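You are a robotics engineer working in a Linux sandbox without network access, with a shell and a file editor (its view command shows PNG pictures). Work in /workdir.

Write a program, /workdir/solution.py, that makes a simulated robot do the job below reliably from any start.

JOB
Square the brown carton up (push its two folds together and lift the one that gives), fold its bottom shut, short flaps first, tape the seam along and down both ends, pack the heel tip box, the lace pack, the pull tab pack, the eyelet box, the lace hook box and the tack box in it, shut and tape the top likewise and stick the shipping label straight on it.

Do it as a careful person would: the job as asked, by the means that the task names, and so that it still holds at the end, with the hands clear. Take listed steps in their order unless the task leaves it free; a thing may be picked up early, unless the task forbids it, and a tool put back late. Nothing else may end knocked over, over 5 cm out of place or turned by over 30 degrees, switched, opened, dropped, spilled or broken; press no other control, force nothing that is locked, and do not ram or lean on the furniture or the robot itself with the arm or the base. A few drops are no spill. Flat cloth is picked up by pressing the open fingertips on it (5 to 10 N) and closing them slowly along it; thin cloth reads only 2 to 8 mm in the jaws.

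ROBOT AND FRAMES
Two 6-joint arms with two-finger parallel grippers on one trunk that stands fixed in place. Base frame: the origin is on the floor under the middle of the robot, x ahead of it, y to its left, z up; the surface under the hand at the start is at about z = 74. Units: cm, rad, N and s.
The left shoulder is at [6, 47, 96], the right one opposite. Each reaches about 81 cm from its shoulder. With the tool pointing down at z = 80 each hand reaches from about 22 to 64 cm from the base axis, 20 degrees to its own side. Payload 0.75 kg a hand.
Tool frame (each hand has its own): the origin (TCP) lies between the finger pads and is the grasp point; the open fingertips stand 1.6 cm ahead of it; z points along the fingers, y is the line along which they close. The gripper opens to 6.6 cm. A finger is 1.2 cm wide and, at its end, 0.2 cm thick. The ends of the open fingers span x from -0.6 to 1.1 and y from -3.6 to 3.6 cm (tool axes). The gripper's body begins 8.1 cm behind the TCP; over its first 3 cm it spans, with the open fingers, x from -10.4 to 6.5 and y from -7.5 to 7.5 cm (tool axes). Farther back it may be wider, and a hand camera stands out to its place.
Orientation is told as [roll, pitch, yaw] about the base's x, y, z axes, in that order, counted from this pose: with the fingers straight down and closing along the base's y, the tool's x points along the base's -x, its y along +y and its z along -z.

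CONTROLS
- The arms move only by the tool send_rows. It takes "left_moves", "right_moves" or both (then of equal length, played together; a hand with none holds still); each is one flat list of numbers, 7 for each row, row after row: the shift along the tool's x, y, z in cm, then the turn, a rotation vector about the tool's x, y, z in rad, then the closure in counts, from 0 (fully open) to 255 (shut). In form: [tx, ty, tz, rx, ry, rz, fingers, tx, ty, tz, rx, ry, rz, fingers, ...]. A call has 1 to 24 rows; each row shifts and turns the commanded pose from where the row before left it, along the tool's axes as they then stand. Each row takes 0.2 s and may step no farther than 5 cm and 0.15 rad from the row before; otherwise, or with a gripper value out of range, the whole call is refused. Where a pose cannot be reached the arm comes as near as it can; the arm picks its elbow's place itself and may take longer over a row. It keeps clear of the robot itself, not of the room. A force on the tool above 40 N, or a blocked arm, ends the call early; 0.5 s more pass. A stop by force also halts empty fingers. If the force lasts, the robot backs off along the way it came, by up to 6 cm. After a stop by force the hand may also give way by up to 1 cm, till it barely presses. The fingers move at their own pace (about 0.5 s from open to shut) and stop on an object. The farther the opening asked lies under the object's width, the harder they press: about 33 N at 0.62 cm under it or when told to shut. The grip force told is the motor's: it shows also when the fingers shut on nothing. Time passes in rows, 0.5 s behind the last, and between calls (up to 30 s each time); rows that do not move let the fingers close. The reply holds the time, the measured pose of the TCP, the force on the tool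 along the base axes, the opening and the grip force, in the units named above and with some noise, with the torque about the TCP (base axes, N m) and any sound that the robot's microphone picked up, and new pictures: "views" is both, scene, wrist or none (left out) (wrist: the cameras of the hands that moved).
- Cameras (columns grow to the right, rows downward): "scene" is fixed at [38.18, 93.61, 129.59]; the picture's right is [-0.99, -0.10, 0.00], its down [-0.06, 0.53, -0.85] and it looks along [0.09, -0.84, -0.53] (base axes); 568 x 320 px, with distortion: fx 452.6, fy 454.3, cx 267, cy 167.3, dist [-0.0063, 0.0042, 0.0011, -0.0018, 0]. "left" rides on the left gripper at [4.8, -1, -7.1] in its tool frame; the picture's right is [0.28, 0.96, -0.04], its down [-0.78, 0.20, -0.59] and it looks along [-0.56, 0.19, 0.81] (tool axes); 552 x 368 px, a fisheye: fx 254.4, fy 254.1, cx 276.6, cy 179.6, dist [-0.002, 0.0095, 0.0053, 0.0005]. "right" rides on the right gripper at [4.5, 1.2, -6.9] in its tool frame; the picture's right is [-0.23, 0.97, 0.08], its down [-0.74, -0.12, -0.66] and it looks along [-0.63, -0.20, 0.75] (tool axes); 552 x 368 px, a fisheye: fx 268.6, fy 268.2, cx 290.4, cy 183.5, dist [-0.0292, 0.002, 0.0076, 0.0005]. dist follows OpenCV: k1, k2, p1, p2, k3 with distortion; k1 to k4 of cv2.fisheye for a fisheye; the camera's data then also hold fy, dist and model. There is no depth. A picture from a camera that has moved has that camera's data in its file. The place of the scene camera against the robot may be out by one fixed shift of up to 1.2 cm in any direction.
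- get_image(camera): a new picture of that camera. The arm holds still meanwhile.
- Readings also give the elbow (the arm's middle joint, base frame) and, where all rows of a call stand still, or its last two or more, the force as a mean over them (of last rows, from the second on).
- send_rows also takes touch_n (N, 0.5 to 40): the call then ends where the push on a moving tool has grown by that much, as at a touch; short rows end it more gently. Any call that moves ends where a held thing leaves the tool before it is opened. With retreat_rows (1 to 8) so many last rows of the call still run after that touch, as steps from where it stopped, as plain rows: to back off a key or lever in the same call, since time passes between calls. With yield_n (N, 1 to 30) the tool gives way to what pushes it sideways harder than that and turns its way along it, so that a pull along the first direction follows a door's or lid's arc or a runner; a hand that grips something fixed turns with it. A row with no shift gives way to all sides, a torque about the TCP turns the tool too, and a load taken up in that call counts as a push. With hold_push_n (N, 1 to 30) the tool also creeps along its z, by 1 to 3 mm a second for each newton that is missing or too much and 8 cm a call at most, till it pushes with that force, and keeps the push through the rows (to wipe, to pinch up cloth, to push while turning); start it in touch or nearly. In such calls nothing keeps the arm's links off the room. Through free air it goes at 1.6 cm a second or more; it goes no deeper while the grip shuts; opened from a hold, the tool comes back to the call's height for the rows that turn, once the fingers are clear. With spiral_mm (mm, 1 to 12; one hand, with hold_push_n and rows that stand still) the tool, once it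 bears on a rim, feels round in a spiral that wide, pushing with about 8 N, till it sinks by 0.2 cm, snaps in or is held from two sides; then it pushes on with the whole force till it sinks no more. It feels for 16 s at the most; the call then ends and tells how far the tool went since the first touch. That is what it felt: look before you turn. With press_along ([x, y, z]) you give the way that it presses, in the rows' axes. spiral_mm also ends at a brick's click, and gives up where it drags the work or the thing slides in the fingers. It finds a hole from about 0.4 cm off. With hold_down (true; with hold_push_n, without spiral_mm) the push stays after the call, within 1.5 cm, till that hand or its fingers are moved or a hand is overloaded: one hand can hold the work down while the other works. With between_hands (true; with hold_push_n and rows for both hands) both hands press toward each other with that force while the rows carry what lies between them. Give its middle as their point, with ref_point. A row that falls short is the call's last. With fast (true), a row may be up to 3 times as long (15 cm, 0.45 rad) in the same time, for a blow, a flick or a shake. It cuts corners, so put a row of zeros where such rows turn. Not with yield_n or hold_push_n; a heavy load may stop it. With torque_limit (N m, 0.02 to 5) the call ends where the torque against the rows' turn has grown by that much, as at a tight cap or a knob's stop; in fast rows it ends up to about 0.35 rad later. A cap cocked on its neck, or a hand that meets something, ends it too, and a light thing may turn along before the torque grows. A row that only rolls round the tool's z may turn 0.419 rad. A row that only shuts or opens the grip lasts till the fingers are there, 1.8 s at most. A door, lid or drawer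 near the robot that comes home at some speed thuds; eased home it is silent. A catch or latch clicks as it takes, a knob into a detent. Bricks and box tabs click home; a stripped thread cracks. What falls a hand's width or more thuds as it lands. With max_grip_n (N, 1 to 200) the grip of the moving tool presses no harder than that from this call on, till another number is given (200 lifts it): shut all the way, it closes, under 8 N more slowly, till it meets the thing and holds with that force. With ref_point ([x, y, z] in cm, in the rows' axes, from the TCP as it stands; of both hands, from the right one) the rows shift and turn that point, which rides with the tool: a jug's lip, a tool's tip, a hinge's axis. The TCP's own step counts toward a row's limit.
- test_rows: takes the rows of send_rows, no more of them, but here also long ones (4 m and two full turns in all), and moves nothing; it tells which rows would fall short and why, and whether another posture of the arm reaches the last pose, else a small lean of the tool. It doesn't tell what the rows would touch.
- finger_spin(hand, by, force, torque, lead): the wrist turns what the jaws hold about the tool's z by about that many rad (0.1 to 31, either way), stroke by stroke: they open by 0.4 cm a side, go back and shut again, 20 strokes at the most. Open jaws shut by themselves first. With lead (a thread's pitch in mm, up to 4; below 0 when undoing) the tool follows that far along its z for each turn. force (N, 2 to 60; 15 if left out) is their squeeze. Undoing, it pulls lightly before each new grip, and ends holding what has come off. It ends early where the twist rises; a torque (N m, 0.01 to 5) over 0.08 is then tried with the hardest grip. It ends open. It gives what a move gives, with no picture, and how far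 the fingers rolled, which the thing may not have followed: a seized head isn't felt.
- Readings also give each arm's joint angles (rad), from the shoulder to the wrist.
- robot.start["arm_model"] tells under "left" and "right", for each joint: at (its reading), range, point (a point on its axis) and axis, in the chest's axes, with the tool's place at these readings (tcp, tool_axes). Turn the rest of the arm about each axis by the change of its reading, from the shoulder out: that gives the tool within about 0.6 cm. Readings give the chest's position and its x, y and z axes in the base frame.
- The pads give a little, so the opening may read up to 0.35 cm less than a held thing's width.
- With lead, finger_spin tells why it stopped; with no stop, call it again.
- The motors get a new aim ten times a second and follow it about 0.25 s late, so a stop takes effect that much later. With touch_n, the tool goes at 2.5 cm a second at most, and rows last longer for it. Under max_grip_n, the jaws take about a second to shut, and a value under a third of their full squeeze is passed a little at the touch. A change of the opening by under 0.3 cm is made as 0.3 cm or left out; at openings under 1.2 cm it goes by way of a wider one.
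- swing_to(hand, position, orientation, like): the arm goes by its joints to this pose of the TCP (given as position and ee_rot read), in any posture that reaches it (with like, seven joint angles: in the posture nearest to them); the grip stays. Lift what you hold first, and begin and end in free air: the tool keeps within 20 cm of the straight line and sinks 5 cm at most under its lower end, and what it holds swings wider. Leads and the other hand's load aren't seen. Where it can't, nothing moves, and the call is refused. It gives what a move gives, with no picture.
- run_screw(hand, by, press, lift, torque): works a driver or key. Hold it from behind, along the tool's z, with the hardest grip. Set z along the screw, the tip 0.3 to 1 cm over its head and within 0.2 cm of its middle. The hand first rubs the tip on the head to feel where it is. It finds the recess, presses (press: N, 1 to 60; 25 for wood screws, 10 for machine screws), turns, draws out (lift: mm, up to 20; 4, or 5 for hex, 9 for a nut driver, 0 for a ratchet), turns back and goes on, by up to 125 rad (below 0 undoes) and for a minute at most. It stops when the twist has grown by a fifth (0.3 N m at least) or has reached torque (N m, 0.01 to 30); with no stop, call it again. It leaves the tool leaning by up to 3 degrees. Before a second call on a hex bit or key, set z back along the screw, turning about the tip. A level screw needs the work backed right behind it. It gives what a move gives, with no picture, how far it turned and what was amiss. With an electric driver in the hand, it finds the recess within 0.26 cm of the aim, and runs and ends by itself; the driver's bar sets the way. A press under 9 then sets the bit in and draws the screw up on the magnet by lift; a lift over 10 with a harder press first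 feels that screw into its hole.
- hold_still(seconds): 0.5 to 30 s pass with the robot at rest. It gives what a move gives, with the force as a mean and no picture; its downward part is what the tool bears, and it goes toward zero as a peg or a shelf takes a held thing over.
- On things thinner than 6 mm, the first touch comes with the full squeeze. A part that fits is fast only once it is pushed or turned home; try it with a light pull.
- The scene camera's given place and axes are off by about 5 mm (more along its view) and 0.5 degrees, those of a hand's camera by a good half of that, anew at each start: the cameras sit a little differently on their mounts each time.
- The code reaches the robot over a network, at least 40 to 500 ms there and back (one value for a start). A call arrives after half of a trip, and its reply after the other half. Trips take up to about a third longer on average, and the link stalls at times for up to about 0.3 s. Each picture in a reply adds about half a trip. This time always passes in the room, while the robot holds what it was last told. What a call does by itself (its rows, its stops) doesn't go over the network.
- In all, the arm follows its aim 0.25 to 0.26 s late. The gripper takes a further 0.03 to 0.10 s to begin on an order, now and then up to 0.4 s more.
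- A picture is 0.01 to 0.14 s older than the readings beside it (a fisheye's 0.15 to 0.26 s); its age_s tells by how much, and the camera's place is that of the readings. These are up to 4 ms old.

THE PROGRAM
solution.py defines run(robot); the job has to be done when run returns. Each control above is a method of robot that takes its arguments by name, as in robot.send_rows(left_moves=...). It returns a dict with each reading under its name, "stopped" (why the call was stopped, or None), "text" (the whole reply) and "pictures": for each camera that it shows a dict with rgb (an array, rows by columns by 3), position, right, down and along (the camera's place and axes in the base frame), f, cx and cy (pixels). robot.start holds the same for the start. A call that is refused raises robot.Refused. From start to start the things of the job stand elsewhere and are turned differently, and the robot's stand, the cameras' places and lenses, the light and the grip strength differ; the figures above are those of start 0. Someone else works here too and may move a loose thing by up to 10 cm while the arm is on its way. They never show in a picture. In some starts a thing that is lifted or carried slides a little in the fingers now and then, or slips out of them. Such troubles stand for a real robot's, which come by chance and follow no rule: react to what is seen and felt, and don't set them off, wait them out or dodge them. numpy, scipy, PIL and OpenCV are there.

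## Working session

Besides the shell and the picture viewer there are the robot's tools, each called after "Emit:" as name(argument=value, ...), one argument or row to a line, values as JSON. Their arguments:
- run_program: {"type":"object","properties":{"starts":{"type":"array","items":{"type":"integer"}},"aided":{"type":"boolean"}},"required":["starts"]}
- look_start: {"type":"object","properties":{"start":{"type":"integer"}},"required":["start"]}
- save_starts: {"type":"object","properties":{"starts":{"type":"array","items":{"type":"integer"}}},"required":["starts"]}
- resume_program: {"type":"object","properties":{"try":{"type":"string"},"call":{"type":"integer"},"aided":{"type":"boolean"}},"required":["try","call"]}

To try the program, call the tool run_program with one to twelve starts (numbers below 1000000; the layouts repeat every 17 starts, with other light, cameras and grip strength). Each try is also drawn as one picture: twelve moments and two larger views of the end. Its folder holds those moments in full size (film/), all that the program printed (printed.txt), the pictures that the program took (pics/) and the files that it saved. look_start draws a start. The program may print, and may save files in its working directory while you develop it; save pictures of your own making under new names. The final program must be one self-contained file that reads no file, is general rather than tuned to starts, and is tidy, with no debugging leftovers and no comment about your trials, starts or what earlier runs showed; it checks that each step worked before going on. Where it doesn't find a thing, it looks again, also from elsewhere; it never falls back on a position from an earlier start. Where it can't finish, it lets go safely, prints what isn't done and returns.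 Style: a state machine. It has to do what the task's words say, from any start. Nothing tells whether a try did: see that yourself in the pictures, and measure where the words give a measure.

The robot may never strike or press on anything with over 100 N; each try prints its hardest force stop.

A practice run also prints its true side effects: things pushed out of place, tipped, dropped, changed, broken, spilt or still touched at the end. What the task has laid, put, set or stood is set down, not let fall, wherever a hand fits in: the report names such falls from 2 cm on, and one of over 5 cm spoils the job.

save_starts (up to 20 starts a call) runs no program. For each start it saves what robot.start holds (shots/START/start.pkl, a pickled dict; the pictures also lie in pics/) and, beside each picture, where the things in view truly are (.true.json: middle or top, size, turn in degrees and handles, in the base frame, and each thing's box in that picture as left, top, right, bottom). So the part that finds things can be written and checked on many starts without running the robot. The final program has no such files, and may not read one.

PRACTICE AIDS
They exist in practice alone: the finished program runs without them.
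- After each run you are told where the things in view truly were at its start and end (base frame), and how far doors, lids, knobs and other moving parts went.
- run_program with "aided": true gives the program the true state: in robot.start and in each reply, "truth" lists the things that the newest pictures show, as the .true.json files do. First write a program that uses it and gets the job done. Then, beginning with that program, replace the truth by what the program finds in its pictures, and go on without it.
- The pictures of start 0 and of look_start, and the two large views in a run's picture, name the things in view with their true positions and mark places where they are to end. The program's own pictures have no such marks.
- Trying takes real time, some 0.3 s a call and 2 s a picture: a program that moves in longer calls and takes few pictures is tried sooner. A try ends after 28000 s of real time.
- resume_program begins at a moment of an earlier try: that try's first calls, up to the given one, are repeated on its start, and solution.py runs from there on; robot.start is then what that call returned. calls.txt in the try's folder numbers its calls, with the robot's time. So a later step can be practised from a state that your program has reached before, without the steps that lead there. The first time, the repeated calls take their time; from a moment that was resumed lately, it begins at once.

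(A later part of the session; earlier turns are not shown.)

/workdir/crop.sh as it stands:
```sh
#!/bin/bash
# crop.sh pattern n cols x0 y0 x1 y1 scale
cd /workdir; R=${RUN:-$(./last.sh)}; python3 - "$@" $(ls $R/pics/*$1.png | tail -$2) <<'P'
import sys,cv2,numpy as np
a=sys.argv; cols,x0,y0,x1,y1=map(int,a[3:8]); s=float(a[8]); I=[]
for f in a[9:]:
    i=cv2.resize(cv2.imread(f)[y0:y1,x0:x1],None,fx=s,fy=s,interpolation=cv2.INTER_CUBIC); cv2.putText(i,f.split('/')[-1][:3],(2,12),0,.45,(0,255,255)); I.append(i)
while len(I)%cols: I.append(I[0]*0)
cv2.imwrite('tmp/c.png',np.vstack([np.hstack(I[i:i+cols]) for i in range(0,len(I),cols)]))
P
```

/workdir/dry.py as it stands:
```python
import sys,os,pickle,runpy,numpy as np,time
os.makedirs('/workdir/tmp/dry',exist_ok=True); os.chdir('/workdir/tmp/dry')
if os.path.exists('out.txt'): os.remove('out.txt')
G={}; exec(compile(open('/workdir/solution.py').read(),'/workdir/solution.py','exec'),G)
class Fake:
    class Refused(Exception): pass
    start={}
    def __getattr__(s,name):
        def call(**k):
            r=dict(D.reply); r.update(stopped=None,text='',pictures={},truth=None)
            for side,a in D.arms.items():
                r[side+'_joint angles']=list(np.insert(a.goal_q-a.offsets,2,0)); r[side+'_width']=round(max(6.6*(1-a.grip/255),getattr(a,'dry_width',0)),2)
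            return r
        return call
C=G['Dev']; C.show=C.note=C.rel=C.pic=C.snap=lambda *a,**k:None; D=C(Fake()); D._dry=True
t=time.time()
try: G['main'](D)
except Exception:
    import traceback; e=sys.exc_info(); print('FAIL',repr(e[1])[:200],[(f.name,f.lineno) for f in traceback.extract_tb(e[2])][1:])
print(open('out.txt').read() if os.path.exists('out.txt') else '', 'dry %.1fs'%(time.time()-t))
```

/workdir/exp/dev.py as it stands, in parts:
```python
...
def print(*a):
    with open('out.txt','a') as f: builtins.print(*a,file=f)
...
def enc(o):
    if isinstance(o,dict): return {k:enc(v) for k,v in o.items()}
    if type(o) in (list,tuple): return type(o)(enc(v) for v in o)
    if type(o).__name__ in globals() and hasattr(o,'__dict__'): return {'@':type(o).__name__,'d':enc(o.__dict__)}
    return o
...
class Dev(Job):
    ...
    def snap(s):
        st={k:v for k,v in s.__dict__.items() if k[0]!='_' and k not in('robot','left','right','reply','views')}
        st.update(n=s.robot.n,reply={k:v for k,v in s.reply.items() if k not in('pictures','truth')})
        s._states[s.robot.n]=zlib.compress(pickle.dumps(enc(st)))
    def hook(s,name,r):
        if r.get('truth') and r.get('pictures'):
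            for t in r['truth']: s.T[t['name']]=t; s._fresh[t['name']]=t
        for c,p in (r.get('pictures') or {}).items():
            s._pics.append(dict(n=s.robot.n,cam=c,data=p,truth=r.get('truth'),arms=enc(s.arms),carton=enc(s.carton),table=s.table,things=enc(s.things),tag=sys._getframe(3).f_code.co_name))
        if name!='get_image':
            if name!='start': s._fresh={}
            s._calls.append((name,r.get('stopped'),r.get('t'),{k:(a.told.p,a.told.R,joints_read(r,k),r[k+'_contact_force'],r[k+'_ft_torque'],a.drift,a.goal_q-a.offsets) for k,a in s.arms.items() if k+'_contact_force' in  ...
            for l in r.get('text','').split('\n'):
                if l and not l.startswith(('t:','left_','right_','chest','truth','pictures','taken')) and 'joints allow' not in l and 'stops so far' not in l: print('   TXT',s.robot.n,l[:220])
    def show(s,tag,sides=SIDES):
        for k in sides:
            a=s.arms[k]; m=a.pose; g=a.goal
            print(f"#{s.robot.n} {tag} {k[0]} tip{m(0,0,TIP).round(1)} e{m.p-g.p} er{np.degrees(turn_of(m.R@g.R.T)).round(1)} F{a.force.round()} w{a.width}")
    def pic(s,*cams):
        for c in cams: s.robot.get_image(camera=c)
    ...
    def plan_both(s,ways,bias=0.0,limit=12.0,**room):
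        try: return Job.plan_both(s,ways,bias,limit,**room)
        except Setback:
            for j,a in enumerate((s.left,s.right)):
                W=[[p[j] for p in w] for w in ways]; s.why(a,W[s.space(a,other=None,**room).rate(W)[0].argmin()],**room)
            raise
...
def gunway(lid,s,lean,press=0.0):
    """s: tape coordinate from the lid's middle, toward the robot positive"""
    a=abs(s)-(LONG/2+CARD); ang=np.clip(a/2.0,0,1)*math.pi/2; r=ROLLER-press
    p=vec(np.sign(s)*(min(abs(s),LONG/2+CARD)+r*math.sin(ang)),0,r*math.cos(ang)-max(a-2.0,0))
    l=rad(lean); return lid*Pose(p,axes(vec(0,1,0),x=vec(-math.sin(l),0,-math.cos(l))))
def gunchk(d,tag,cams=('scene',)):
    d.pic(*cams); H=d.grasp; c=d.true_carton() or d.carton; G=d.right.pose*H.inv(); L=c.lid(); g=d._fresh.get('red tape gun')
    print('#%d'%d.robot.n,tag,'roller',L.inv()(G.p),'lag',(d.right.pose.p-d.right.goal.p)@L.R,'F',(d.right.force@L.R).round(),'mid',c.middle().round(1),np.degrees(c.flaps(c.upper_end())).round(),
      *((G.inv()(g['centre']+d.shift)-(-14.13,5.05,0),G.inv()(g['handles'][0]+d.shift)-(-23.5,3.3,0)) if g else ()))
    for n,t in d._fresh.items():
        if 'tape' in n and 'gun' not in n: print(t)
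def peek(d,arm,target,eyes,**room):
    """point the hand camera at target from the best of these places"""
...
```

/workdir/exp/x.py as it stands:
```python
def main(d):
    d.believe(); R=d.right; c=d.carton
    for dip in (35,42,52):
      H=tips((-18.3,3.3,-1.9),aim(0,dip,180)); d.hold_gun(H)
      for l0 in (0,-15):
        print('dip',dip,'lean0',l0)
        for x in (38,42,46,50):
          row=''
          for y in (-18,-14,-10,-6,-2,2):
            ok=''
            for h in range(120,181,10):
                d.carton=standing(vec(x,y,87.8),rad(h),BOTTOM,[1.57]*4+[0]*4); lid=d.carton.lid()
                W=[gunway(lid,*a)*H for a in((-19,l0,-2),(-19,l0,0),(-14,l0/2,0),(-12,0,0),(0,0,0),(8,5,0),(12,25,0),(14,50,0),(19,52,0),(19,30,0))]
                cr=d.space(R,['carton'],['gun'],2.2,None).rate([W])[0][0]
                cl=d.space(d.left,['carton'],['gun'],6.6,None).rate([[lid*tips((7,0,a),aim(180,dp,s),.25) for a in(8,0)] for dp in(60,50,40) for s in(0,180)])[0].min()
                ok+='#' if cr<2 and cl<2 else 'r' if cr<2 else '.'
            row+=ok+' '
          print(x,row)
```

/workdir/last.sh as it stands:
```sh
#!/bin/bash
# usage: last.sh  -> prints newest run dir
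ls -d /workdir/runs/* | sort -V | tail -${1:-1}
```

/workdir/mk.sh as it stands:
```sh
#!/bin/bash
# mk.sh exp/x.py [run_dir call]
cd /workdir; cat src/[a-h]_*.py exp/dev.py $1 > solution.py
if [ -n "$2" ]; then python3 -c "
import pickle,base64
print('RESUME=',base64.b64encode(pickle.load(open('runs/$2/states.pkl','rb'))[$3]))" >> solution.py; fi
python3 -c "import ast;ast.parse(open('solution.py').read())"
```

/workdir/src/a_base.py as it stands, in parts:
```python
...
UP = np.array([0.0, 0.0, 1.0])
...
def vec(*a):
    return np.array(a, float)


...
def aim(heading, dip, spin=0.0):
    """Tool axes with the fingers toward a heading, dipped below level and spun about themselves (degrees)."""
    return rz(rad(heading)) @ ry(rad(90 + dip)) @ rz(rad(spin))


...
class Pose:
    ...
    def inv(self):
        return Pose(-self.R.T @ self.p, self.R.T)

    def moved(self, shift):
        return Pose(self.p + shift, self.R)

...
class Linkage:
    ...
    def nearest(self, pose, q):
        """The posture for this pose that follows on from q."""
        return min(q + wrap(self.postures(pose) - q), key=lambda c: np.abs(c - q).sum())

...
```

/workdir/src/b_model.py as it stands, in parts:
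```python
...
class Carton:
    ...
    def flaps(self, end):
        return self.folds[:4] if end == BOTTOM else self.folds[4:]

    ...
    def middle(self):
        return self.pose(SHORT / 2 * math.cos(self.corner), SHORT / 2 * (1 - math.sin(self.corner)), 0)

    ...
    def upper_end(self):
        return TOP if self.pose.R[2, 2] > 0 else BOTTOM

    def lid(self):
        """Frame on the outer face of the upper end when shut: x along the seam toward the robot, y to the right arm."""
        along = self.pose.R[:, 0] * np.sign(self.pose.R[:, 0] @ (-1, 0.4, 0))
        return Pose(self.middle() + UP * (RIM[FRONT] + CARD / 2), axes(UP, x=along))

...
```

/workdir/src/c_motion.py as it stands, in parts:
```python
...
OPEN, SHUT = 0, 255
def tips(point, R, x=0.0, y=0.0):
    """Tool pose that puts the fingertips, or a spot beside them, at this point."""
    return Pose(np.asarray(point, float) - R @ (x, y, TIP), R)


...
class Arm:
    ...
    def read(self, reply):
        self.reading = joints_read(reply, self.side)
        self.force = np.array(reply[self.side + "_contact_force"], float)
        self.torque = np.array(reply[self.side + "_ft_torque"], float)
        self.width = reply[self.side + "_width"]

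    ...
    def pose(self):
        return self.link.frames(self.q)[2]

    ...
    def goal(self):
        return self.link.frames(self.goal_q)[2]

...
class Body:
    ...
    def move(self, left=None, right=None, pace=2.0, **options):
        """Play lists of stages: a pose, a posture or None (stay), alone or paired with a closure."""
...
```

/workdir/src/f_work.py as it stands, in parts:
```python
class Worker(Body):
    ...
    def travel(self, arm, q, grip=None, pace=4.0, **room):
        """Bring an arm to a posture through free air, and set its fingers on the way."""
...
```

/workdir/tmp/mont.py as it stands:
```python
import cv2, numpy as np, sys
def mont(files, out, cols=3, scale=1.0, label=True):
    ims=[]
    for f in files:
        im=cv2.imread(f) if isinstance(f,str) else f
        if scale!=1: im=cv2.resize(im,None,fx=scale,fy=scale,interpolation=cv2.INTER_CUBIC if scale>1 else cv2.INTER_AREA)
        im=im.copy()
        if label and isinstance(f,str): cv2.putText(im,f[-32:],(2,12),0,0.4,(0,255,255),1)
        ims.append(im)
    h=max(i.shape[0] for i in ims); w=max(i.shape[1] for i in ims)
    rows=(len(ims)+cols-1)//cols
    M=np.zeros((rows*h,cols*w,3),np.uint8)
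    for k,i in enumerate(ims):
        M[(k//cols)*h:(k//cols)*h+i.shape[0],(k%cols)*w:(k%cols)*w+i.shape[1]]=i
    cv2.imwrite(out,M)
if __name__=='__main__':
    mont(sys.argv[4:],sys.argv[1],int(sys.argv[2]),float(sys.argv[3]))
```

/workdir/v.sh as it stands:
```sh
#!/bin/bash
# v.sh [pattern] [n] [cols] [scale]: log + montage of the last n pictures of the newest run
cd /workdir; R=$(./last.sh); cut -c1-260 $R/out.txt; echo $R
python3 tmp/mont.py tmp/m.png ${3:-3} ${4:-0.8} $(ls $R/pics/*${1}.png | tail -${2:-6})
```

View /workdir/tmp/c.png

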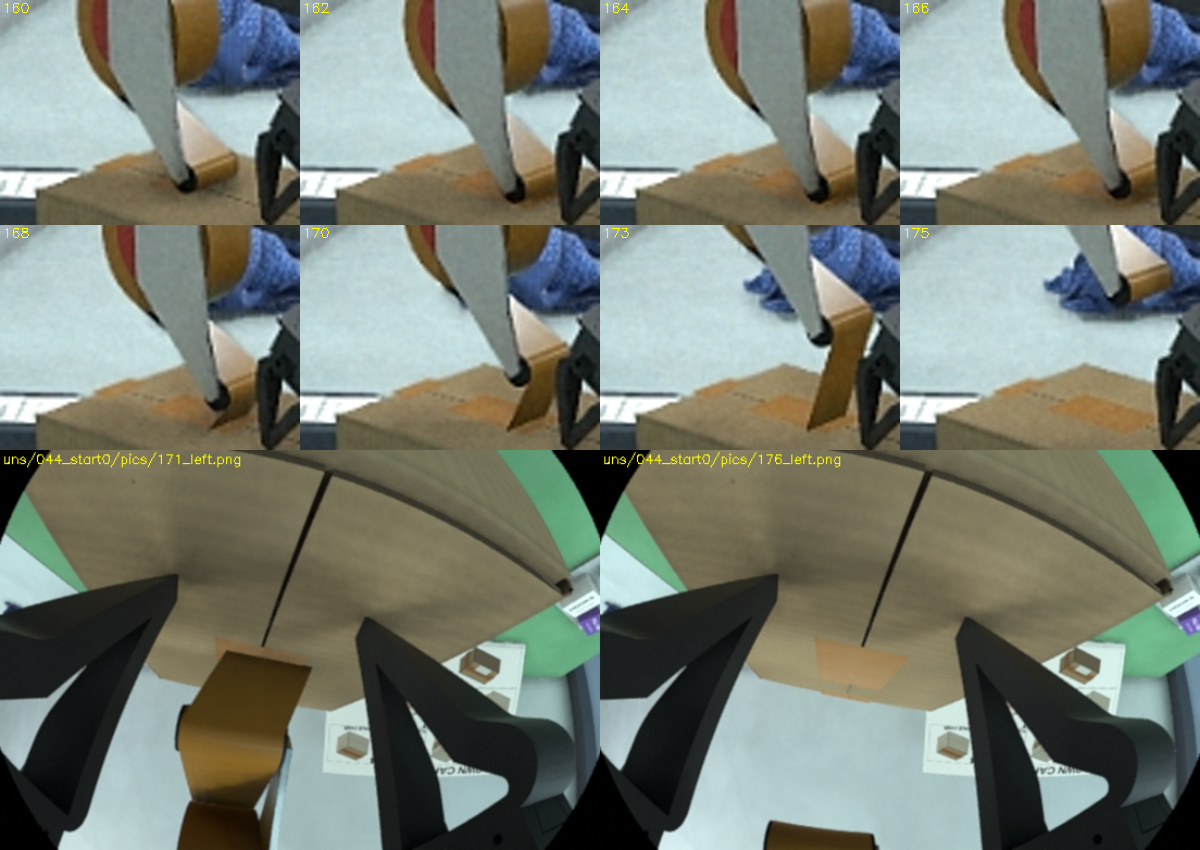

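```bash
cd /workdir; python3 - <<'E'
s=open('exp/dev.py').read()
s=s.replace("""print('#%d'%d.robot.n,tag,'roller',L.inv()(G.p),'lag',(d.right.pose.p-d.right.goal.p)@L.R,'F',(d.right.force@L.R).round(),'mid',c.middle().round(1),np.degrees(c.flaps(c.upper_end())).round(),
      *((G.inv()(g['centre']+d.shift)-(-14.13,5.05,0),G.inv()(g['handles'][0]+d.shift)-(-23.5,3.3,0)) if g else ()))""","""e=(g['centre']-vec(*g['handles'][0]))@G.R if g else vec(9.37,1.75,0)
    print('#%d'%d.robot.n,tag,L.inv()(G.p).round(1),'lag',((d.right.pose.p-d.right.goal.p)@L.R).round(1),'mid',c.middle()[:2].round(1),np.degrees(c.flaps(c.upper_end())[::2]).round(),'tw',(np.degrees(e[1:]/e[0])-(10.7,0)).round())""")
open('exp/dev.py','w').write(s)
E
cat > exp/t4.py <<'E'
def main(d):
    R=d.right; lid=d.carton.lid()
    for a in((-19,0,2.0),(-17,0,2.0),(-15,0,2.0),(-14,0,1.2),(-13.2,0,.3),(-12.4,0,0),(-11.4,0,0),(-10,0,.4),(-8,0,.6),(-6,0,.8),(-6,0,-1.5),(-3,0,-1.5),(-3,0,.8),(0,0,.8),(0,-8,.8),(0,-16,.8),(0,-16,-1),(0,-16,-3),(0,-5,-6),(0,0,-11)):
        ok=d.move(right=gunway(lid,*a)*d.grasp,pace=0.5); gunchk(d,str(a),['scene'])
        if not ok: break
    d.pic('left')
    peek(d,R,lid(-12.4,0,-3),[lid(-28,0,10),lid(-26,8,10),lid(-24,10,15),lid(-24,10,20)])
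E
./mk.sh exp/t4.py 043_start0 109; python3 dry.py | head -2
```

```text
#110 (-19, 0, 2.0) [-11.6   0.   -4.6] lag [0. 0. 0.] mid [42.9 -9.6] [89. 90.] tw [0. 0.]
#111 (-17, 0, 2.0) [-11.6   0.   -2.6] lag [0. 0. 0.] mid [42.9 -9.6] [89. 90.] tw [0. 0.]
```

Emit:
resume_program(
  try="043_start0",
  call=109,
  aided=true,
)

```text
start 0: the program ran to its end; ended at 247 s after 46 calls; force stops 0; side effects: order carton back bottom is still touched; order gun is still touched; picture: runs/045_start0/film.png
truly, at the start (base frame, cm): brown carton middle [41.6, 9.6, 74.2], turned -88.0 degrees; heel tip box middle [66.9, 41.7, 76.5], turned 143.0 degrees; brown carton inside top [37.1, 9.5, 82.9], turned -88.0 degrees; lace pack middle [59.4, 33.4, 75.9], turned 64.0 degrees; pull tab pack middle [72.6, 34.2, 75.8], turned 44.0 degrees; eyelet box middle [52.0, 36.4, 76.2], turned 74.0 degrees; lace hook box middle [63.9, 26.4, 76.2], turned 145.0 degrees; tack box middle [59.4, 44.3, 76.1], turned 78.0 degrees; shipping label middle [62.0, -42.8, 81.6], turned -89.0 degrees; brown carton back bottom flap middle [32.7, -7.7, 75.2], turned to 0.0 degrees (shut 90.0, open 0.0); brown carton front bottom flap middle [32.2, 9.3, 74.2], turned to 0.0 degrees (shut 90.0, open 0.0); brown carton left bottom flap middle [32.5, 12.8, 74.9], turned to 0.0 degrees (shut 90.0, open 0.0); brown carton back wall middle [42.1, -7.4, 75.2], turned to 178.0 degrees (shut 90.0, open 0.0); brown carton left wall middle [41.5, 13.1, 74.9], turned to 2.0 degrees (shut 90.0, open 0.0); brown carton back top flap middle [51.5, -7.1, 75.2], turned to 0.0 degrees (shut 90.0, open 0.0); brown carton front top flap middle [51.0, 9.9, 74.2], turned to 0.0 degrees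 (shut 90.0, open 0.0)
truly, at the end (base frame, cm): brown carton middle [37.0, -16.6, 87.7], turned -37.0 degrees; heel tip box middle [66.9, 41.7, 76.5], turned 143.0 degrees; brown carton inside top [42.1, -9.6, 92.1], turned -37.0 degrees; lace pack middle [59.4, 33.4, 75.9], turned 64.0 degrees; pull tab pack middle [72.6, 34.2, 75.8], turned 44.0 degrees; eyelet box middle [52.0, 36.4, 76.2], turned 74.0 degrees; lace hook box middle [63.9, 26.4, 76.2], turned 145.0 degrees; tack box middle [59.4, 44.3, 76.1], turned 78.0 degrees; shipping label middle [62.0, -42.8, 81.6], turned -89.0 degrees; brown carton left bottom flap middle [35.8, -4.9, 92.4], turned to 90.0 degrees (shut 90.0, open 0.0); red tape gun middle [63.8, -18.5, 96.8], turned 39.0 degrees; brown carton front bottom flap middle [39.5, -13.1, 92.7], turned to 90.2 degrees (shut 90.0, open 0.0); brown carton back bottom flap middle [44.8, -6.1, 92.7], turned to 90.3 degrees (shut 90.0, open 0.0); brown carton left wall middle [32.4, -2.4, 87.7], turned to 89.9 degrees (shut 90.0, open 0.0); brown carton back wall middle [47.3, -2.6, 87.7], turned to 90.1 degrees (shut 90.0, open 0.0); brown carton right wall middle [51.9, -16.9, 87.7], turned to 89.9 degrees (shut 90.0, open 0.0)
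truly, parts that move: brown carton back bottom flap turns from 90 (shut) to 0 (open) degrees: 0 at the start, 0 to 90.3 on the way, 90.3 at the end; brown carton front bottom flap turns from 90 (shut) to 0 (open) degrees: 0 at the start, -0.4 to 90.3 on the way, 90.2 at the end; brown carton left bottom flap turns from 90 (shut) to 0 (open) degrees: 0 at the start, 0 to 90 on the way, 90 at the end; brown carton back wall turns from 90 (shut) to 0 (open) degrees: 178 at the start, 89.8 to 178 on the way, 90.1 at the end; brown carton left wall turns from 90 (shut) to 0 (open) degrees: 2 at the start, 2 to 90.2 on the way, 89.9 at the end; brown carton back top flap turns from 90 (shut) to 0 (open) degrees: 0 at the start, 0 to 0 on the way, 0 at the end; brown carton front top flap turns from 90 (shut) to 0 (open) degrees: 0 at the start, 0 to 0.1 on the way, 0.1 at the end; brown carton right bottom flap turns from 90 (shut) to 0 (open) degrees: 83.9 at the start, 83.8 to 90 on the way, 90 at the end
```

```bash
cd /workdir; cat > cv.sh <<'E'
#!/bin/bash
cd /workdir; python3 -c "
import cv2,numpy as np
a=cv2.imread('tmp/c.png');b=cv2.imread('tmp/m.png');b=cv2.resize(b,(a.shape[1],int(b.shape[0]*a.shape[1]/b.shape[1])));cv2.imwrite('tmp/c.png',np.vstack([a,b]))"
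E
chmod +x cv.sh; ./v.sh t 2 2 1 | cut -c1-140; ./crop.sh scene 18 6 215 0 305 75 2.2; ./cv.sh
```

```text
   TXT 110 heard: rip
#111 (-19, 0, 2.0) [-13.1   0.3  -4.6] lag [-0.4  1.   0.2] mid [42.9 -9.6] [89. 90.] tw [1. 0.]
   TXT 112 heard: rip
#113 (-17, 0, 2.0) [-12.9   0.4  -3.1] lag [-0.2  1.  -0.3] mid [42.9 -9.6] [89. 90.] tw [2. 0.]
   TXT 114 heard: rip
#115 (-15, 0, 2.0) [-12.9   0.4  -1.2] lag [-0.3  1.  -0.4] mid [42.9 -9.6] [89. 90.] tw [2. 0.]
#117 (-14, 0, 1.2) [-12.9   0.3  -0.5] lag [ 0.2  0.8 -0.4] mid [42.9 -9.6] [89. 90.] tw [2. 0.]
#119 (-13.2, 0, 0.3) [-12.9   0.2   0.3] lag [ 0.5  0.8 -0.3] mid [42.9 -9.6] [89. 90.] tw [1. 0.]
#121 (-12.4, 0, 0) [-11.8  -0.    1.8] lag [1.  0.8 0.7] mid [42.9 -9.6] [89. 90.] tw [1. 0.]
#123 (-11.4, 0, 0) [-10.6  -0.    1.3] lag [1.1 0.8 0.2] mid [42.9 -9.6] [89. 90.] tw [ 0. -0.]
#125 (-10, 0, 0.4) [-9.4 -0.1  1.4] lag [1.  0.9 0.7] mid [42.9 -9.6] [90. 90.] tw [ 0. -0.]
#127 (-8, 0, 0.6) [-7.5 -0.2  1.3] lag [0.9 0.8 0.8] mid [42.9 -9.6] [90. 90.] tw [ 1. -0.]
   TXT 128 heard: snap, rip
#129 (-6, 0, 0.8) [-5.5 -0.3  1.3] lag [1.  0.9 1.1] mid [42.9 -9.6] [90. 90.] tw [ 0. -0.]
#131 (-6, 0, -1.5) [-5.3  0.1  2.2] lag [ 0.9  0.7 -0.4] mid [42.9 -9.6] [90. 90.] tw [0. 1.]
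#133 (-3, 0, -1.5) [-2.4  0.   2.6] lag [ 0.9  0.8 -0.1] mid [42.9 -9.6] [90. 90.] tw [1. 0.]
   TXT 134 heard: rip
#135 (-3, 0, 0.8) [-2.1 -0.4  1.4] lag [1.2 0.9 1.1] mid [42.9 -9.6] [90. 90.] tw [0. 1.]
   TXT 136 heard: rip
#137 (0, 0, 0.8) [ 0.4 -0.4  1.4] lag [0.9 1.  1. ] mid [42.9 -9.6] [90. 90.] tw [-0.  1.]
#139 (0, -8, 0.8) [ 0.7 -0.7  1.2] lag [0.7 0.5 0.8] mid [42.9 -9.6] [90. 90.] tw [-1.  1.]
#141 (0, -16, 0.8) [ 0.9 -0.6  1.2] lag [0.8 0.5 0.8] mid [42.9 -9.6] [90. 90.] tw [-1.  2.]
#143 (0, -16, -1) [ 0.3 -0.   1.6] lag [ 0.6  0.6 -0.4] mid [42.9 -9.6] [90. 90.] tw [-1.  1.]
#145 (0, -16, -3) [0.5 0.1 3.7] lag [ 0.7  0.7 -0.4] mid [42.9 -9.6] [90. 90.] tw [-1.  2.]
#147 (0, -5, -6) [0.9 0.4 7.1] lag [1.1 1.1 0. ] mid [42.9 -9.6] [90. 90.] tw [-1.  2.]
   TXT 148 heard: snap
#149 (0, 0, -11) [ 0.7  0.3 11.6] lag [ 1.   0.9 -0.6] mid [42.9 -9.6] [90. 90.] tw [-1.  1.]
   TXT 152 right hand out of reach, approached as far as the arm can: row 1 (row 1: joint 4 at its end (1 is at the shoulder); short by 0.5 
/workdir/runs/045_start0
```

View /workdir/tmp/c.png

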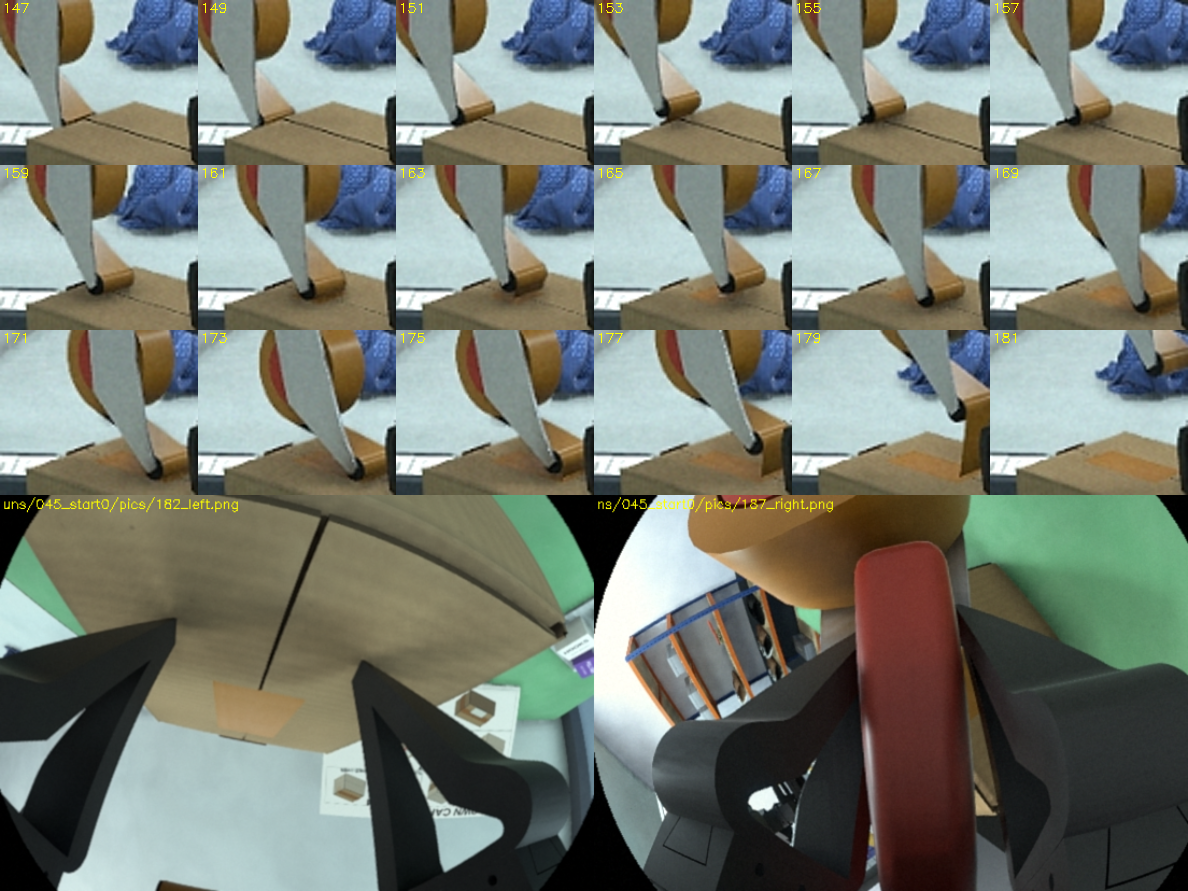

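```bash
cd /workdir; python3 - <<'E'
s=open('exp/dev.py').read()
s=s.replace("        s._states[s.robot.n]=zlib.compress(pickle.dumps(enc(st)))","""        st=enc(st)
        for k,v in getattr(s,'_told',{}).items(): st['arms'][k]['d'].update(v)
        s._states[s.robot.n]=zlib.compress(pickle.dumps(st))""")
s=s.replace("    def hook(s,name,r):\n","    def hook(s,name,r):\n        s._told={k:enc(dict(goal_q=a.goal_q,drift=a.drift,grip=a.grip,told=a.told)) for k,a in s.arms.items()}\n")
open('exp/dev.py','w').write(s)
E
cat > exp/t4.py <<'E'
def main(d):
    R=d.right; lid=d.carton.lid()
    def run(A):
        for a in A:
            assert d.move(right=gunway(lid,*a)*d.grasp,pace=0.5); gunchk(d,str(a),['scene'])
    run(((-19,0,2.0),(-15,0,2.0),(-14.4,0,.5),(-13.2,0,-.3),(-11.3,0,-.3),(-11.3,0,1.3),(-8,0,1.3),(0,0,1.3)))
    A=((6,0,1.3),(11,10,1.3),(11.5,15,-.3),(13.4,35,-.5),(15.2,52,-.5),(15.2,52,.8),(15.2,52,1.6),(17,52,1.6),(19,52,1.6),(19,42,1),(19,32,.5),(19,32,-1),(19,32,-3),(19,40,-9))
    W=[gunway(lid,*a)*d.grasp for a in((0,0,0),)+A]
    opts=[(x,h,dp,s) for x in(-3,1,5) for h in(90,115,140) for dp in(35,50) for s in(0,90,180,270)]
    side=lambda x,h,dp,s,z:lid*tips((x,-6.3,z),aim(h,dp,s),.25)
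    i,q=d.plan_both([[(side(*o,0),w) for w in W] for o in opts],touch=['carton'],width=0); print(opts[i],d.cost)
    d.move(d.left.goal.moved(UP*6)); gunchk(d,'left off')
    d.travel(d.left,d.left.link.nearest(side(*opts[i],4),q[0]),SHUT); d.move(side(*opts[i],-1.8),pace=1); d.show('side',['left'])
    run(A)
E
./mk.sh exp/t4.py 043_start0 108; python3 dry.py | grep -v '^#'
```

```text
(5, 115, 50, 270) 0.06501331900816411
 dry 0.3s
```

Emit:
resume_program(
  try="043_start0",
  call=108,
  aided=true,
)

```text
start 0: the program ran to its end; ended at 257 s after 48 calls; force stops 0; side effects: order carton back bottom is still touched; order gun is still touched; picture: runs/046_start0/film.png
truly, at the start (base frame, cm): brown carton middle [41.6, 9.6, 74.2], turned -88.0 degrees; heel tip box middle [66.9, 41.7, 76.5], turned 143.0 degrees; brown carton inside top [37.1, 9.5, 82.9], turned -88.0 degrees; lace pack middle [59.4, 33.4, 75.9], turned 64.0 degrees; pull tab pack middle [72.6, 34.2, 75.8], turned 44.0 degrees; eyelet box middle [52.0, 36.4, 76.2], turned 74.0 degrees; lace hook box middle [63.9, 26.4, 76.2], turned 145.0 degrees; tack box middle [59.4, 44.3, 76.1], turned 78.0 degrees; shipping label middle [62.0, -42.8, 81.6], turned -89.0 degrees; brown carton back bottom flap middle [32.7, -7.7, 75.2], turned to 0.0 degrees (shut 90.0, open 0.0); brown carton front bottom flap middle [32.2, 9.3, 74.2], turned to 0.0 degrees (shut 90.0, open 0.0); brown carton left bottom flap middle [32.5, 12.8, 74.9], turned to 0.0 degrees (shut 90.0, open 0.0); brown carton back wall middle [42.1, -7.4, 75.2], turned to 178.0 degrees (shut 90.0, open 0.0); brown carton left wall middle [41.5, 13.1, 74.9], turned to 2.0 degrees (shut 90.0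, open 0.0); brown carton back top flap middle [51.5, -7.1, 75.2], turned to 0.0 degrees (shut 90.0, open 0.0); brown carton front top flap middle [51.0, 9.9, 74.2], turned to 0.0 degrees (shut 90.0, open 0.0)
truly, at the end (base frame, cm): brown carton middle [37.0, -16.9, 87.7], turned -36.0 degrees; heel tip box middle [66.9, 41.7, 76.5], turned 143.0 degrees; brown carton inside top [42.2, -9.9, 92.1], turned -36.0 degrees; lace pack middle [59.4, 33.4, 75.9], turned 64.0 degrees; pull tab pack middle [72.6, 34.2, 75.8], turned 44.0 degrees; eyelet box middle [52.0, 36.4, 76.2], turned 74.0 degrees; lace hook box middle [63.9, 26.4, 76.2], turned 145.0 degrees; tack box middle [59.4, 44.3, 76.1], turned 78.0 degrees; shipping label middle [62.0, -42.8, 81.6], turned -89.0 degrees; brown carton back bottom flap middle [44.8, -6.4, 92.7], turned to 90.3 degrees (shut 90.0, open 0.0); red tape gun middle [19.8, 6.7, 101.9], turned -39.0 degrees; brown carton back wall middle [47.3, -2.9, 87.7], turned to 90.1 degrees (shut 90.0, open 0.0); brown carton left bottom flap middle [35.8, -5.3, 92.4], turned to 90.0 degrees (shut 90.0, open 0.0); brown carton left wall middle [32.4, -2.7, 87.7], turned to 89.9 degrees (shut 90.0, open 0.0); brown carton front bottom flap middle [39.6, -13.4, 92.7], turned to 90.2 degrees (shut 90.0, open 0.0); brown carton right bottom flap middle [48.5, -14.6, 92.4], turned to 90.0 degrees (shut 90.0, open 0.0)
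truly, parts that move: brown carton back bottom flap turns from 90 (shut) to 0 (open) degrees: 0 at the start, 0 to 90.3 on the way, 90.3 at the end; brown carton front bottom flap turns from 90 (shut) to 0 (open) degrees: 0 at the start, -0.4 to 90.3 on the way, 90.2 at the end; brown carton left bottom flap turns from 90 (shut) to 0 (open) degrees: 0 at the start, 0 to 90 on the way, 90 at the end; brown carton back wall turns from 90 (shut) to 0 (open) degrees: 178 at the start, 89.8 to 178 on the way, 90.1 at the end; brown carton left wall turns from 90 (shut) to 0 (open) degrees: 2 at the start, 2 to 90.2 on the way, 89.9 at the end; brown carton back top flap turns from 90 (shut) to 0 (open) degrees: 0 at the start, 0 to 0 on the way, 0 at the end; brown carton front top flap turns from 90 (shut) to 0 (open) degrees: 0 at the start, 0 to 0.1 on the way, 0.1 at the end; brown carton right bottom flap turns from 90 (shut) to 0 (open) degrees: 83.9 at the start, 83.8 to 90 on the way, 90 at the end
```

```bash
cd /workdir; ./v.sh scene 2 2 1 | cut -c1-140; ./crop.sh scene 18 6 225 0 365 120 1.45; ./cv.sh
```

```text
   TXT 109 heard: rip
#110 (-19, 0, 2.0) [-13.3   0.3  -4.8] lag [-1.   0.3 -0.1] mid [42.9 -9.6] [89. 90.] tw [1. 0.]
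   TXT 111 heard: rip
#112 (-15, 0, 2.0) [-13.1   0.3  -1.3] lag [-0.9  0.3 -0.6] mid [42.9 -9.6] [89. 90.] tw [2. 0.]
#114 (-14.4, 0, 0.5) [-13.2   0.1  -0.4] lag [-0.1  0.1 -0.4] mid [42.9 -9.6] [89. 90.] tw [ 1. -0.]
#116 (-13.2, 0, -0.3) [-13.2   0.1   0.6] lag [-0.1  0.1 -0.6] mid [42.9 -9.6] [89. 90.] tw [1. 0.]
#118 (-11.3, 0, -0.3) [-11.2   0.    1.3] lag [-0.   0.1 -0.2] mid [42.9 -9.6] [89. 90.] tw [0. 0.]
   TXT 119 heard: rip
#120 (-11.3, 0, 1.3) [-11.   -0.4   1.2] lag [0.4 0.2 1.3] mid [42.9 -9.6] [90. 90.] tw [-0.  1.]
   TXT 121 heard: rip
#122 (-8, 0, 1.3) [-7.8 -0.3  1.2] lag [0.3 0.4 1.4] mid [42.9 -9.6] [90. 90.] tw [0. 1.]
   TXT 123 heard: rip, rip
#124 (0, 0, 1.3) [ 0.1 -0.3  1.2] lag [0.  0.4 1.3] mid [42.9 -9.6] [90. 90.] tw [-0.  1.]
(5, 115, 50, 270) 0.06501331900816411
#126 left off [ 0.1 -0.3  1.2] lag [0.  0.4 1.3] mid [42.9 -9.5] [90. 90.] tw [0. 1.]
#128 side l tip[43.  -1.9 92.9] e[ 0.11 -0.27  1.62] er[-1.7 -0.2  0.3] F[ 8. -3. 18.] w0.0
   TXT 129 heard: rip, rip
#130 (6, 0, 1.3) [ 6.  -0.5  1.2] lag [0.  0.4 1.3] mid [42.7 -9.8] [90. 90.] tw [-0.  2.]
   TXT 131 heard: rip, rip
#132 (11, 10, 1.3) [10.8 -0.8  1.2] lag [-0.1  0.2  1.3] mid [42.7 -9.8] [90. 90.] tw [-0.  2.]
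#134 (11.5, 15, -0.3) [11.8 -0.2  1.1] lag [ 0.1  0.1 -0.4] mid [42.7 -9.8] [90. 90.] tw [-1.  2.]
#136 (13.4, 35, -0.5) [13.9 -0.1  0.5] lag [ 0.2  0.2 -0.6] mid [42.7 -9.8] [90. 90.] tw [-0.  2.]
#138 (15.2, 52, -0.5) [14.3 -0.1 -1.4] lag [ 0.1  0.3 -0.5] mid [42.7 -9.8] [90. 90.] tw [-1.  2.]
#140 (15.2, 52, 0.8) [13.7 -0.  -1.4] lag [ 0.6  0.5 -0.3] mid [42.8 -9.9] [90. 90.] tw [-1.  2.]
   TXT 141 heard: rip
#142 (15.2, 52, 1.6) [13.5 -0.2 -1.4] lag [ 0.9  0.6 -0.2] mid [42.9 -9.9] [90. 90.] tw [-2.  2.]
   TXT 143 heard: rip
#144 (17, 52, 1.6) [13.4  0.  -3.5] lag [ 0.8  0.6 -0.5] mid [42.9 -9.9] [90. 90.] tw [-2.  2.]
#146 (19, 52, 1.6) [13.3  0.1 -5.7] lag [ 0.7  0.6 -0.7] mid [42.9 -9.9] [90. 90.] tw [-2.  2.]
#148 (19, 42, 1) [13.5  0.1 -5.1] lag [ 0.5  0.5 -0.3] mid [42.9 -9.9] [90. 90.] tw [-2.  2.]
#150 (19, 32, 0.5) [13.8 -0.1 -4.9] lag [ 0.3  0.4 -0.2] mid [42.9 -9.9] [90. 90.] tw [-2.  2.]
#152 (19, 32, -1) [15.1  0.  -5. ] lag [ 0.2  0.4 -0.3] mid [42.9 -9.9] [90. 90.] tw [-2.  2.]
#154 (19, 32, -3) [16.9  0.  -5.2] lag [-0.   0.4 -0.5] mid [42.9 -9.9] [90. 90.] tw [-2.  2.]
   TXT 155 heard: snap
#156 (19, 40, -9) [23.  -0.1 -5.2] lag [ 0.1  0.3 -0.5] mid [42.9 -9.9] [90. 90.] tw [-2.  1.]
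/workdir/runs/046_start0
```

View /workdir/tmp/c.png

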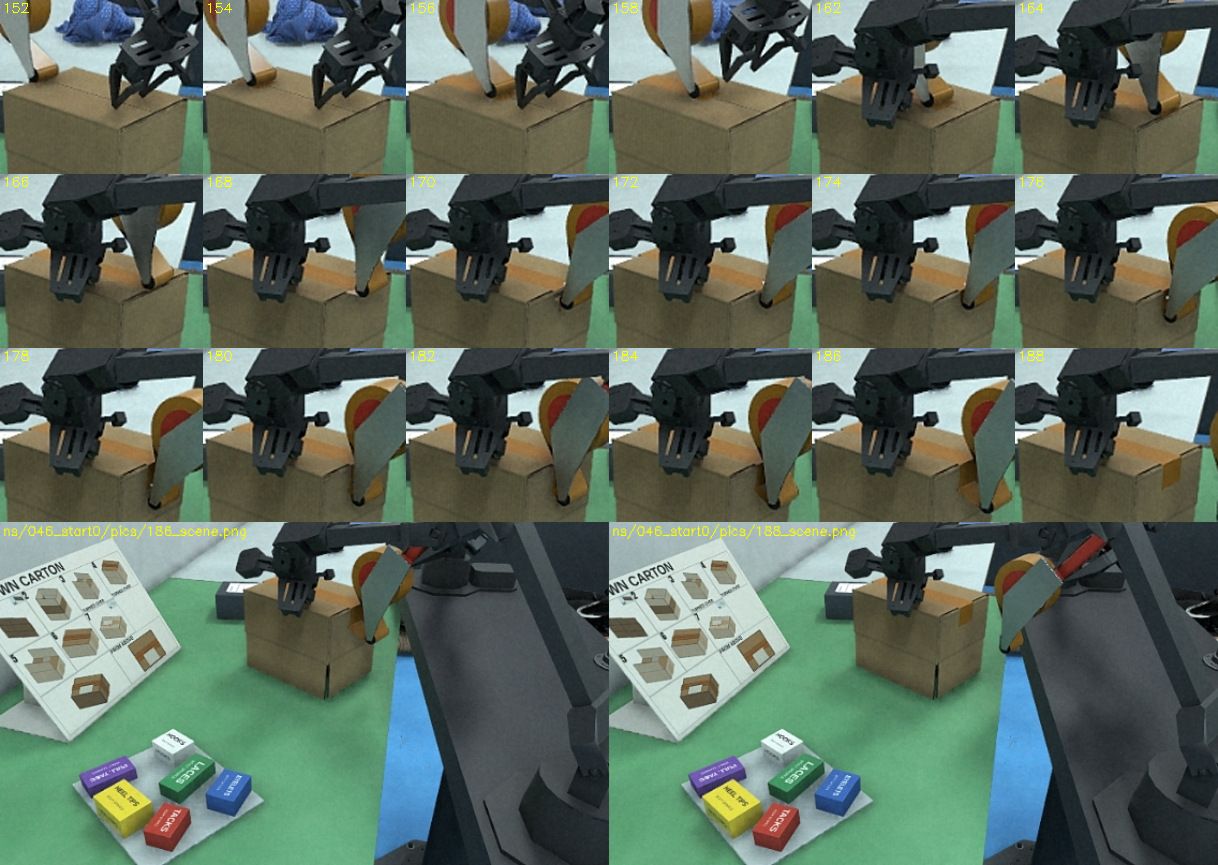

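```bash
cd /workdir; cat > exp/t5.py <<'E'
def main(d):
    R=d.right; lid=d.carton.lid()
    def run(A):
        for a in A:
            assert d.move(right=gunway(lid,*a)*d.grasp,pace=0.5); gunchk(d,str(a),['scene'])
    run(((19,52,2.2),(20,52,2.2),(20,40,2.0),(20,30,1.8),(20,20,1.4),(20,12,1.0),(20,12,-2),(22,12,-2),(22,20,-4),(20,30,-10)))
E
./mk.sh exp/t5.py 046_start0 146; python3 dry.py | grep -v '^#'
```

```text
 dry 0.1s
```

Emit:
resume_program(
  try="046_start0",
  call=146,
  aided=true,
)

```text
start 0: the program ran to its end; ended at 268 s after 20 calls; force stops 0; side effects: order carton back bottom is still touched; order gun is still touched; picture: runs/047_start0/film.png
truly, at the start (base frame, cm): brown carton middle [41.6, 9.6, 74.2], turned -88.0 degrees; heel tip box middle [66.9, 41.7, 76.5], turned 143.0 degrees; brown carton inside top [37.1, 9.5, 82.9], turned -88.0 degrees; lace pack middle [59.4, 33.4, 75.9], turned 64.0 degrees; pull tab pack middle [72.6, 34.2, 75.8], turned 44.0 degrees; eyelet box middle [52.0, 36.4, 76.2], turned 74.0 degrees; lace hook box middle [63.9, 26.4, 76.2], turned 145.0 degrees; tack box middle [59.4, 44.3, 76.1], turned 78.0 degrees; shipping label middle [62.0, -42.8, 81.6], turned -89.0 degrees; brown carton back bottom flap middle [32.7, -7.7, 75.2], turned to 0.0 degrees (shut 90.0, open 0.0); brown carton front bottom flap middle [32.2, 9.3, 74.2], turned to 0.0 degrees (shut 90.0, open 0.0); brown carton left bottom flap middle [32.5, 12.8, 74.9], turned to 0.0 degrees (shut 90.0, open 0.0); brown carton back wall middle [42.1, -7.4, 75.2], turned to 178.0 degrees (shut 90.0, open 0.0); brown carton left wall middle [41.5, 13.1, 74.9], turned to 2.0 degrees (shut 90.0, open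 0.0); brown carton back top flap middle [51.5, -7.1, 75.2], turned to 0.0 degrees (shut 90.0, open 0.0); brown carton front top flap middle [51.0, 9.9, 74.2], turned to 0.0 degrees (shut 90.0, open 0.0)
truly, at the end (base frame, cm): brown carton middle [37.1, -16.9, 87.7], turned -36.0 degrees; heel tip box middle [66.9, 41.7, 76.5], turned 143.0 degrees; brown carton inside top [42.2, -9.9, 92.1], turned -36.0 degrees; lace pack middle [59.4, 33.4, 75.9], turned 64.0 degrees; pull tab pack middle [72.6, 34.2, 75.8], turned 44.0 degrees; eyelet box middle [52.0, 36.4, 76.2], turned 74.0 degrees; lace hook box middle [63.9, 26.4, 76.2], turned 145.0 degrees; tack box middle [59.4, 44.3, 76.1], turned 78.0 degrees; shipping label middle [62.0, -42.8, 81.6], turned -89.0 degrees; brown carton back bottom flap middle [44.8, -6.4, 92.7], turned to 90.3 degrees (shut 90.0, open 0.0); red tape gun middle [20.9, 5.7, 101.7], turned -41.0 degrees; brown carton back wall middle [47.4, -2.9, 87.7], turned to 90.1 degrees (shut 90.0, open 0.0); brown carton left bottom flap middle [35.9, -5.2, 92.4], turned to 90.0 degrees (shut 90.0, open 0.0); brown carton left wall middle [32.4, -2.7, 87.7], turned to 89.9 degrees (shut 90.0, open 0.0); brown carton front bottom flap middle [39.7, -13.4, 92.7], turned to 90.2 degrees (shut 90.0, open 0.0); brown carton back top flap middle [47.4, -2.9, 78.3], turned to -0.6 degrees (shut 90.0, open 0.0)
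truly, parts that move: brown carton back bottom flap turns from 90 (shut) to 0 (open) degrees: 0 at the start, 0 to 90.3 on the way, 90.3 at the end; brown carton front bottom flap turns from 90 (shut) to 0 (open) degrees: 0 at the start, 0 to 90.3 on the way, 90.2 at the end; brown carton left bottom flap turns from 90 (shut) to 0 (open) degrees: 0 at the start, 0 to 90 on the way, 90 at the end; brown carton back wall turns from 90 (shut) to 0 (open) degrees: 178 at the start, 90 to 178 on the way, 90.1 at the end; brown carton left wall turns from 90 (shut) to 0 (open) degrees: 2 at the start, 2 to 90 on the way, 89.9 at the end; brown carton back top flap turns from 90 (shut) to 0 (open) degrees: 0 at the start, -0.6 to 0 on the way, -0.6 at the end; brown carton front top flap turns from 90 (shut) to 0 (open) degrees: 0 at the start, 0 to 0 on the way, 0 at the end; brown carton right bottom flap turns from 90 (shut) to 0 (open) degrees: 90 at the start, 90 to 90 on the way, 90 at the end
```

```bash
cd /workdir; ./v.sh scene 2 2 1 | cut -c1-140; ./crop.sh scene 10 5 285 20 385 150 2.4
```

```text
#148 (19, 52, 2.2) [13.1  0.1 -5.6] lag [ 1.   0.6 -0.5] mid [42.9 -9.9] [90. 90.] tw [-3.  2.]
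#150 (20, 52, 2.2) [13.   0.  -6.7] lag [ 0.9  0.5 -0.7] mid [42.9 -9.9] [90. 90.] tw [-4.  2.]
   TXT 151 heard: snap
#152 (20, 40, 2.0) [13.3 -0.2 -5.7] lag [1.1 0.6 0.2] mid [42.9 -9.9] [90. 90.] tw [-4.  1.]
#154 (20, 30, 1.8) [14.  -0.2 -5.2] lag [1.3 0.7 0.6] mid [43.  -9.9] [90. 90.] tw [-4.  2.]
#156 (20, 20, 1.4) [14.6 -0.3 -4.9] lag [1.3 0.7 0.9] mid [43.  -9.9] [90. 90.] tw [-4.  2.]
#158 (20, 12, 1.0) [15.  -0.5 -4.3] lag [1.4 0.5 1.4] mid [43.  -9.9] [90. 90.] tw [-4.  2.]
#160 (20, 12, -2) [16.6 -0.3 -5.5] lag [0.5 0.3 0.2] mid [43.  -9.9] [90. 90.] tw [-4.  1.]
#162 (22, 12, -2) [18.2 -0.9 -6.4] lag [1.8 0.2 1.3] mid [43.  -9.9] [90. 90.] tw [-1.  3.]
#164 (22, 20, -4) [18.2  0.3 -8.2] lag [ 0.1  0.5 -0.5] mid [43.  -9.9] [90. 90.] tw [-1.  2.]
#166 (20, 30, -10) [24.   0.1 -6.2] lag [ 0.1  0.4 -0.5] mid [43.  -9.9] [90. 90.] tw [-1.  2.]
/workdir/runs/047_start0
```

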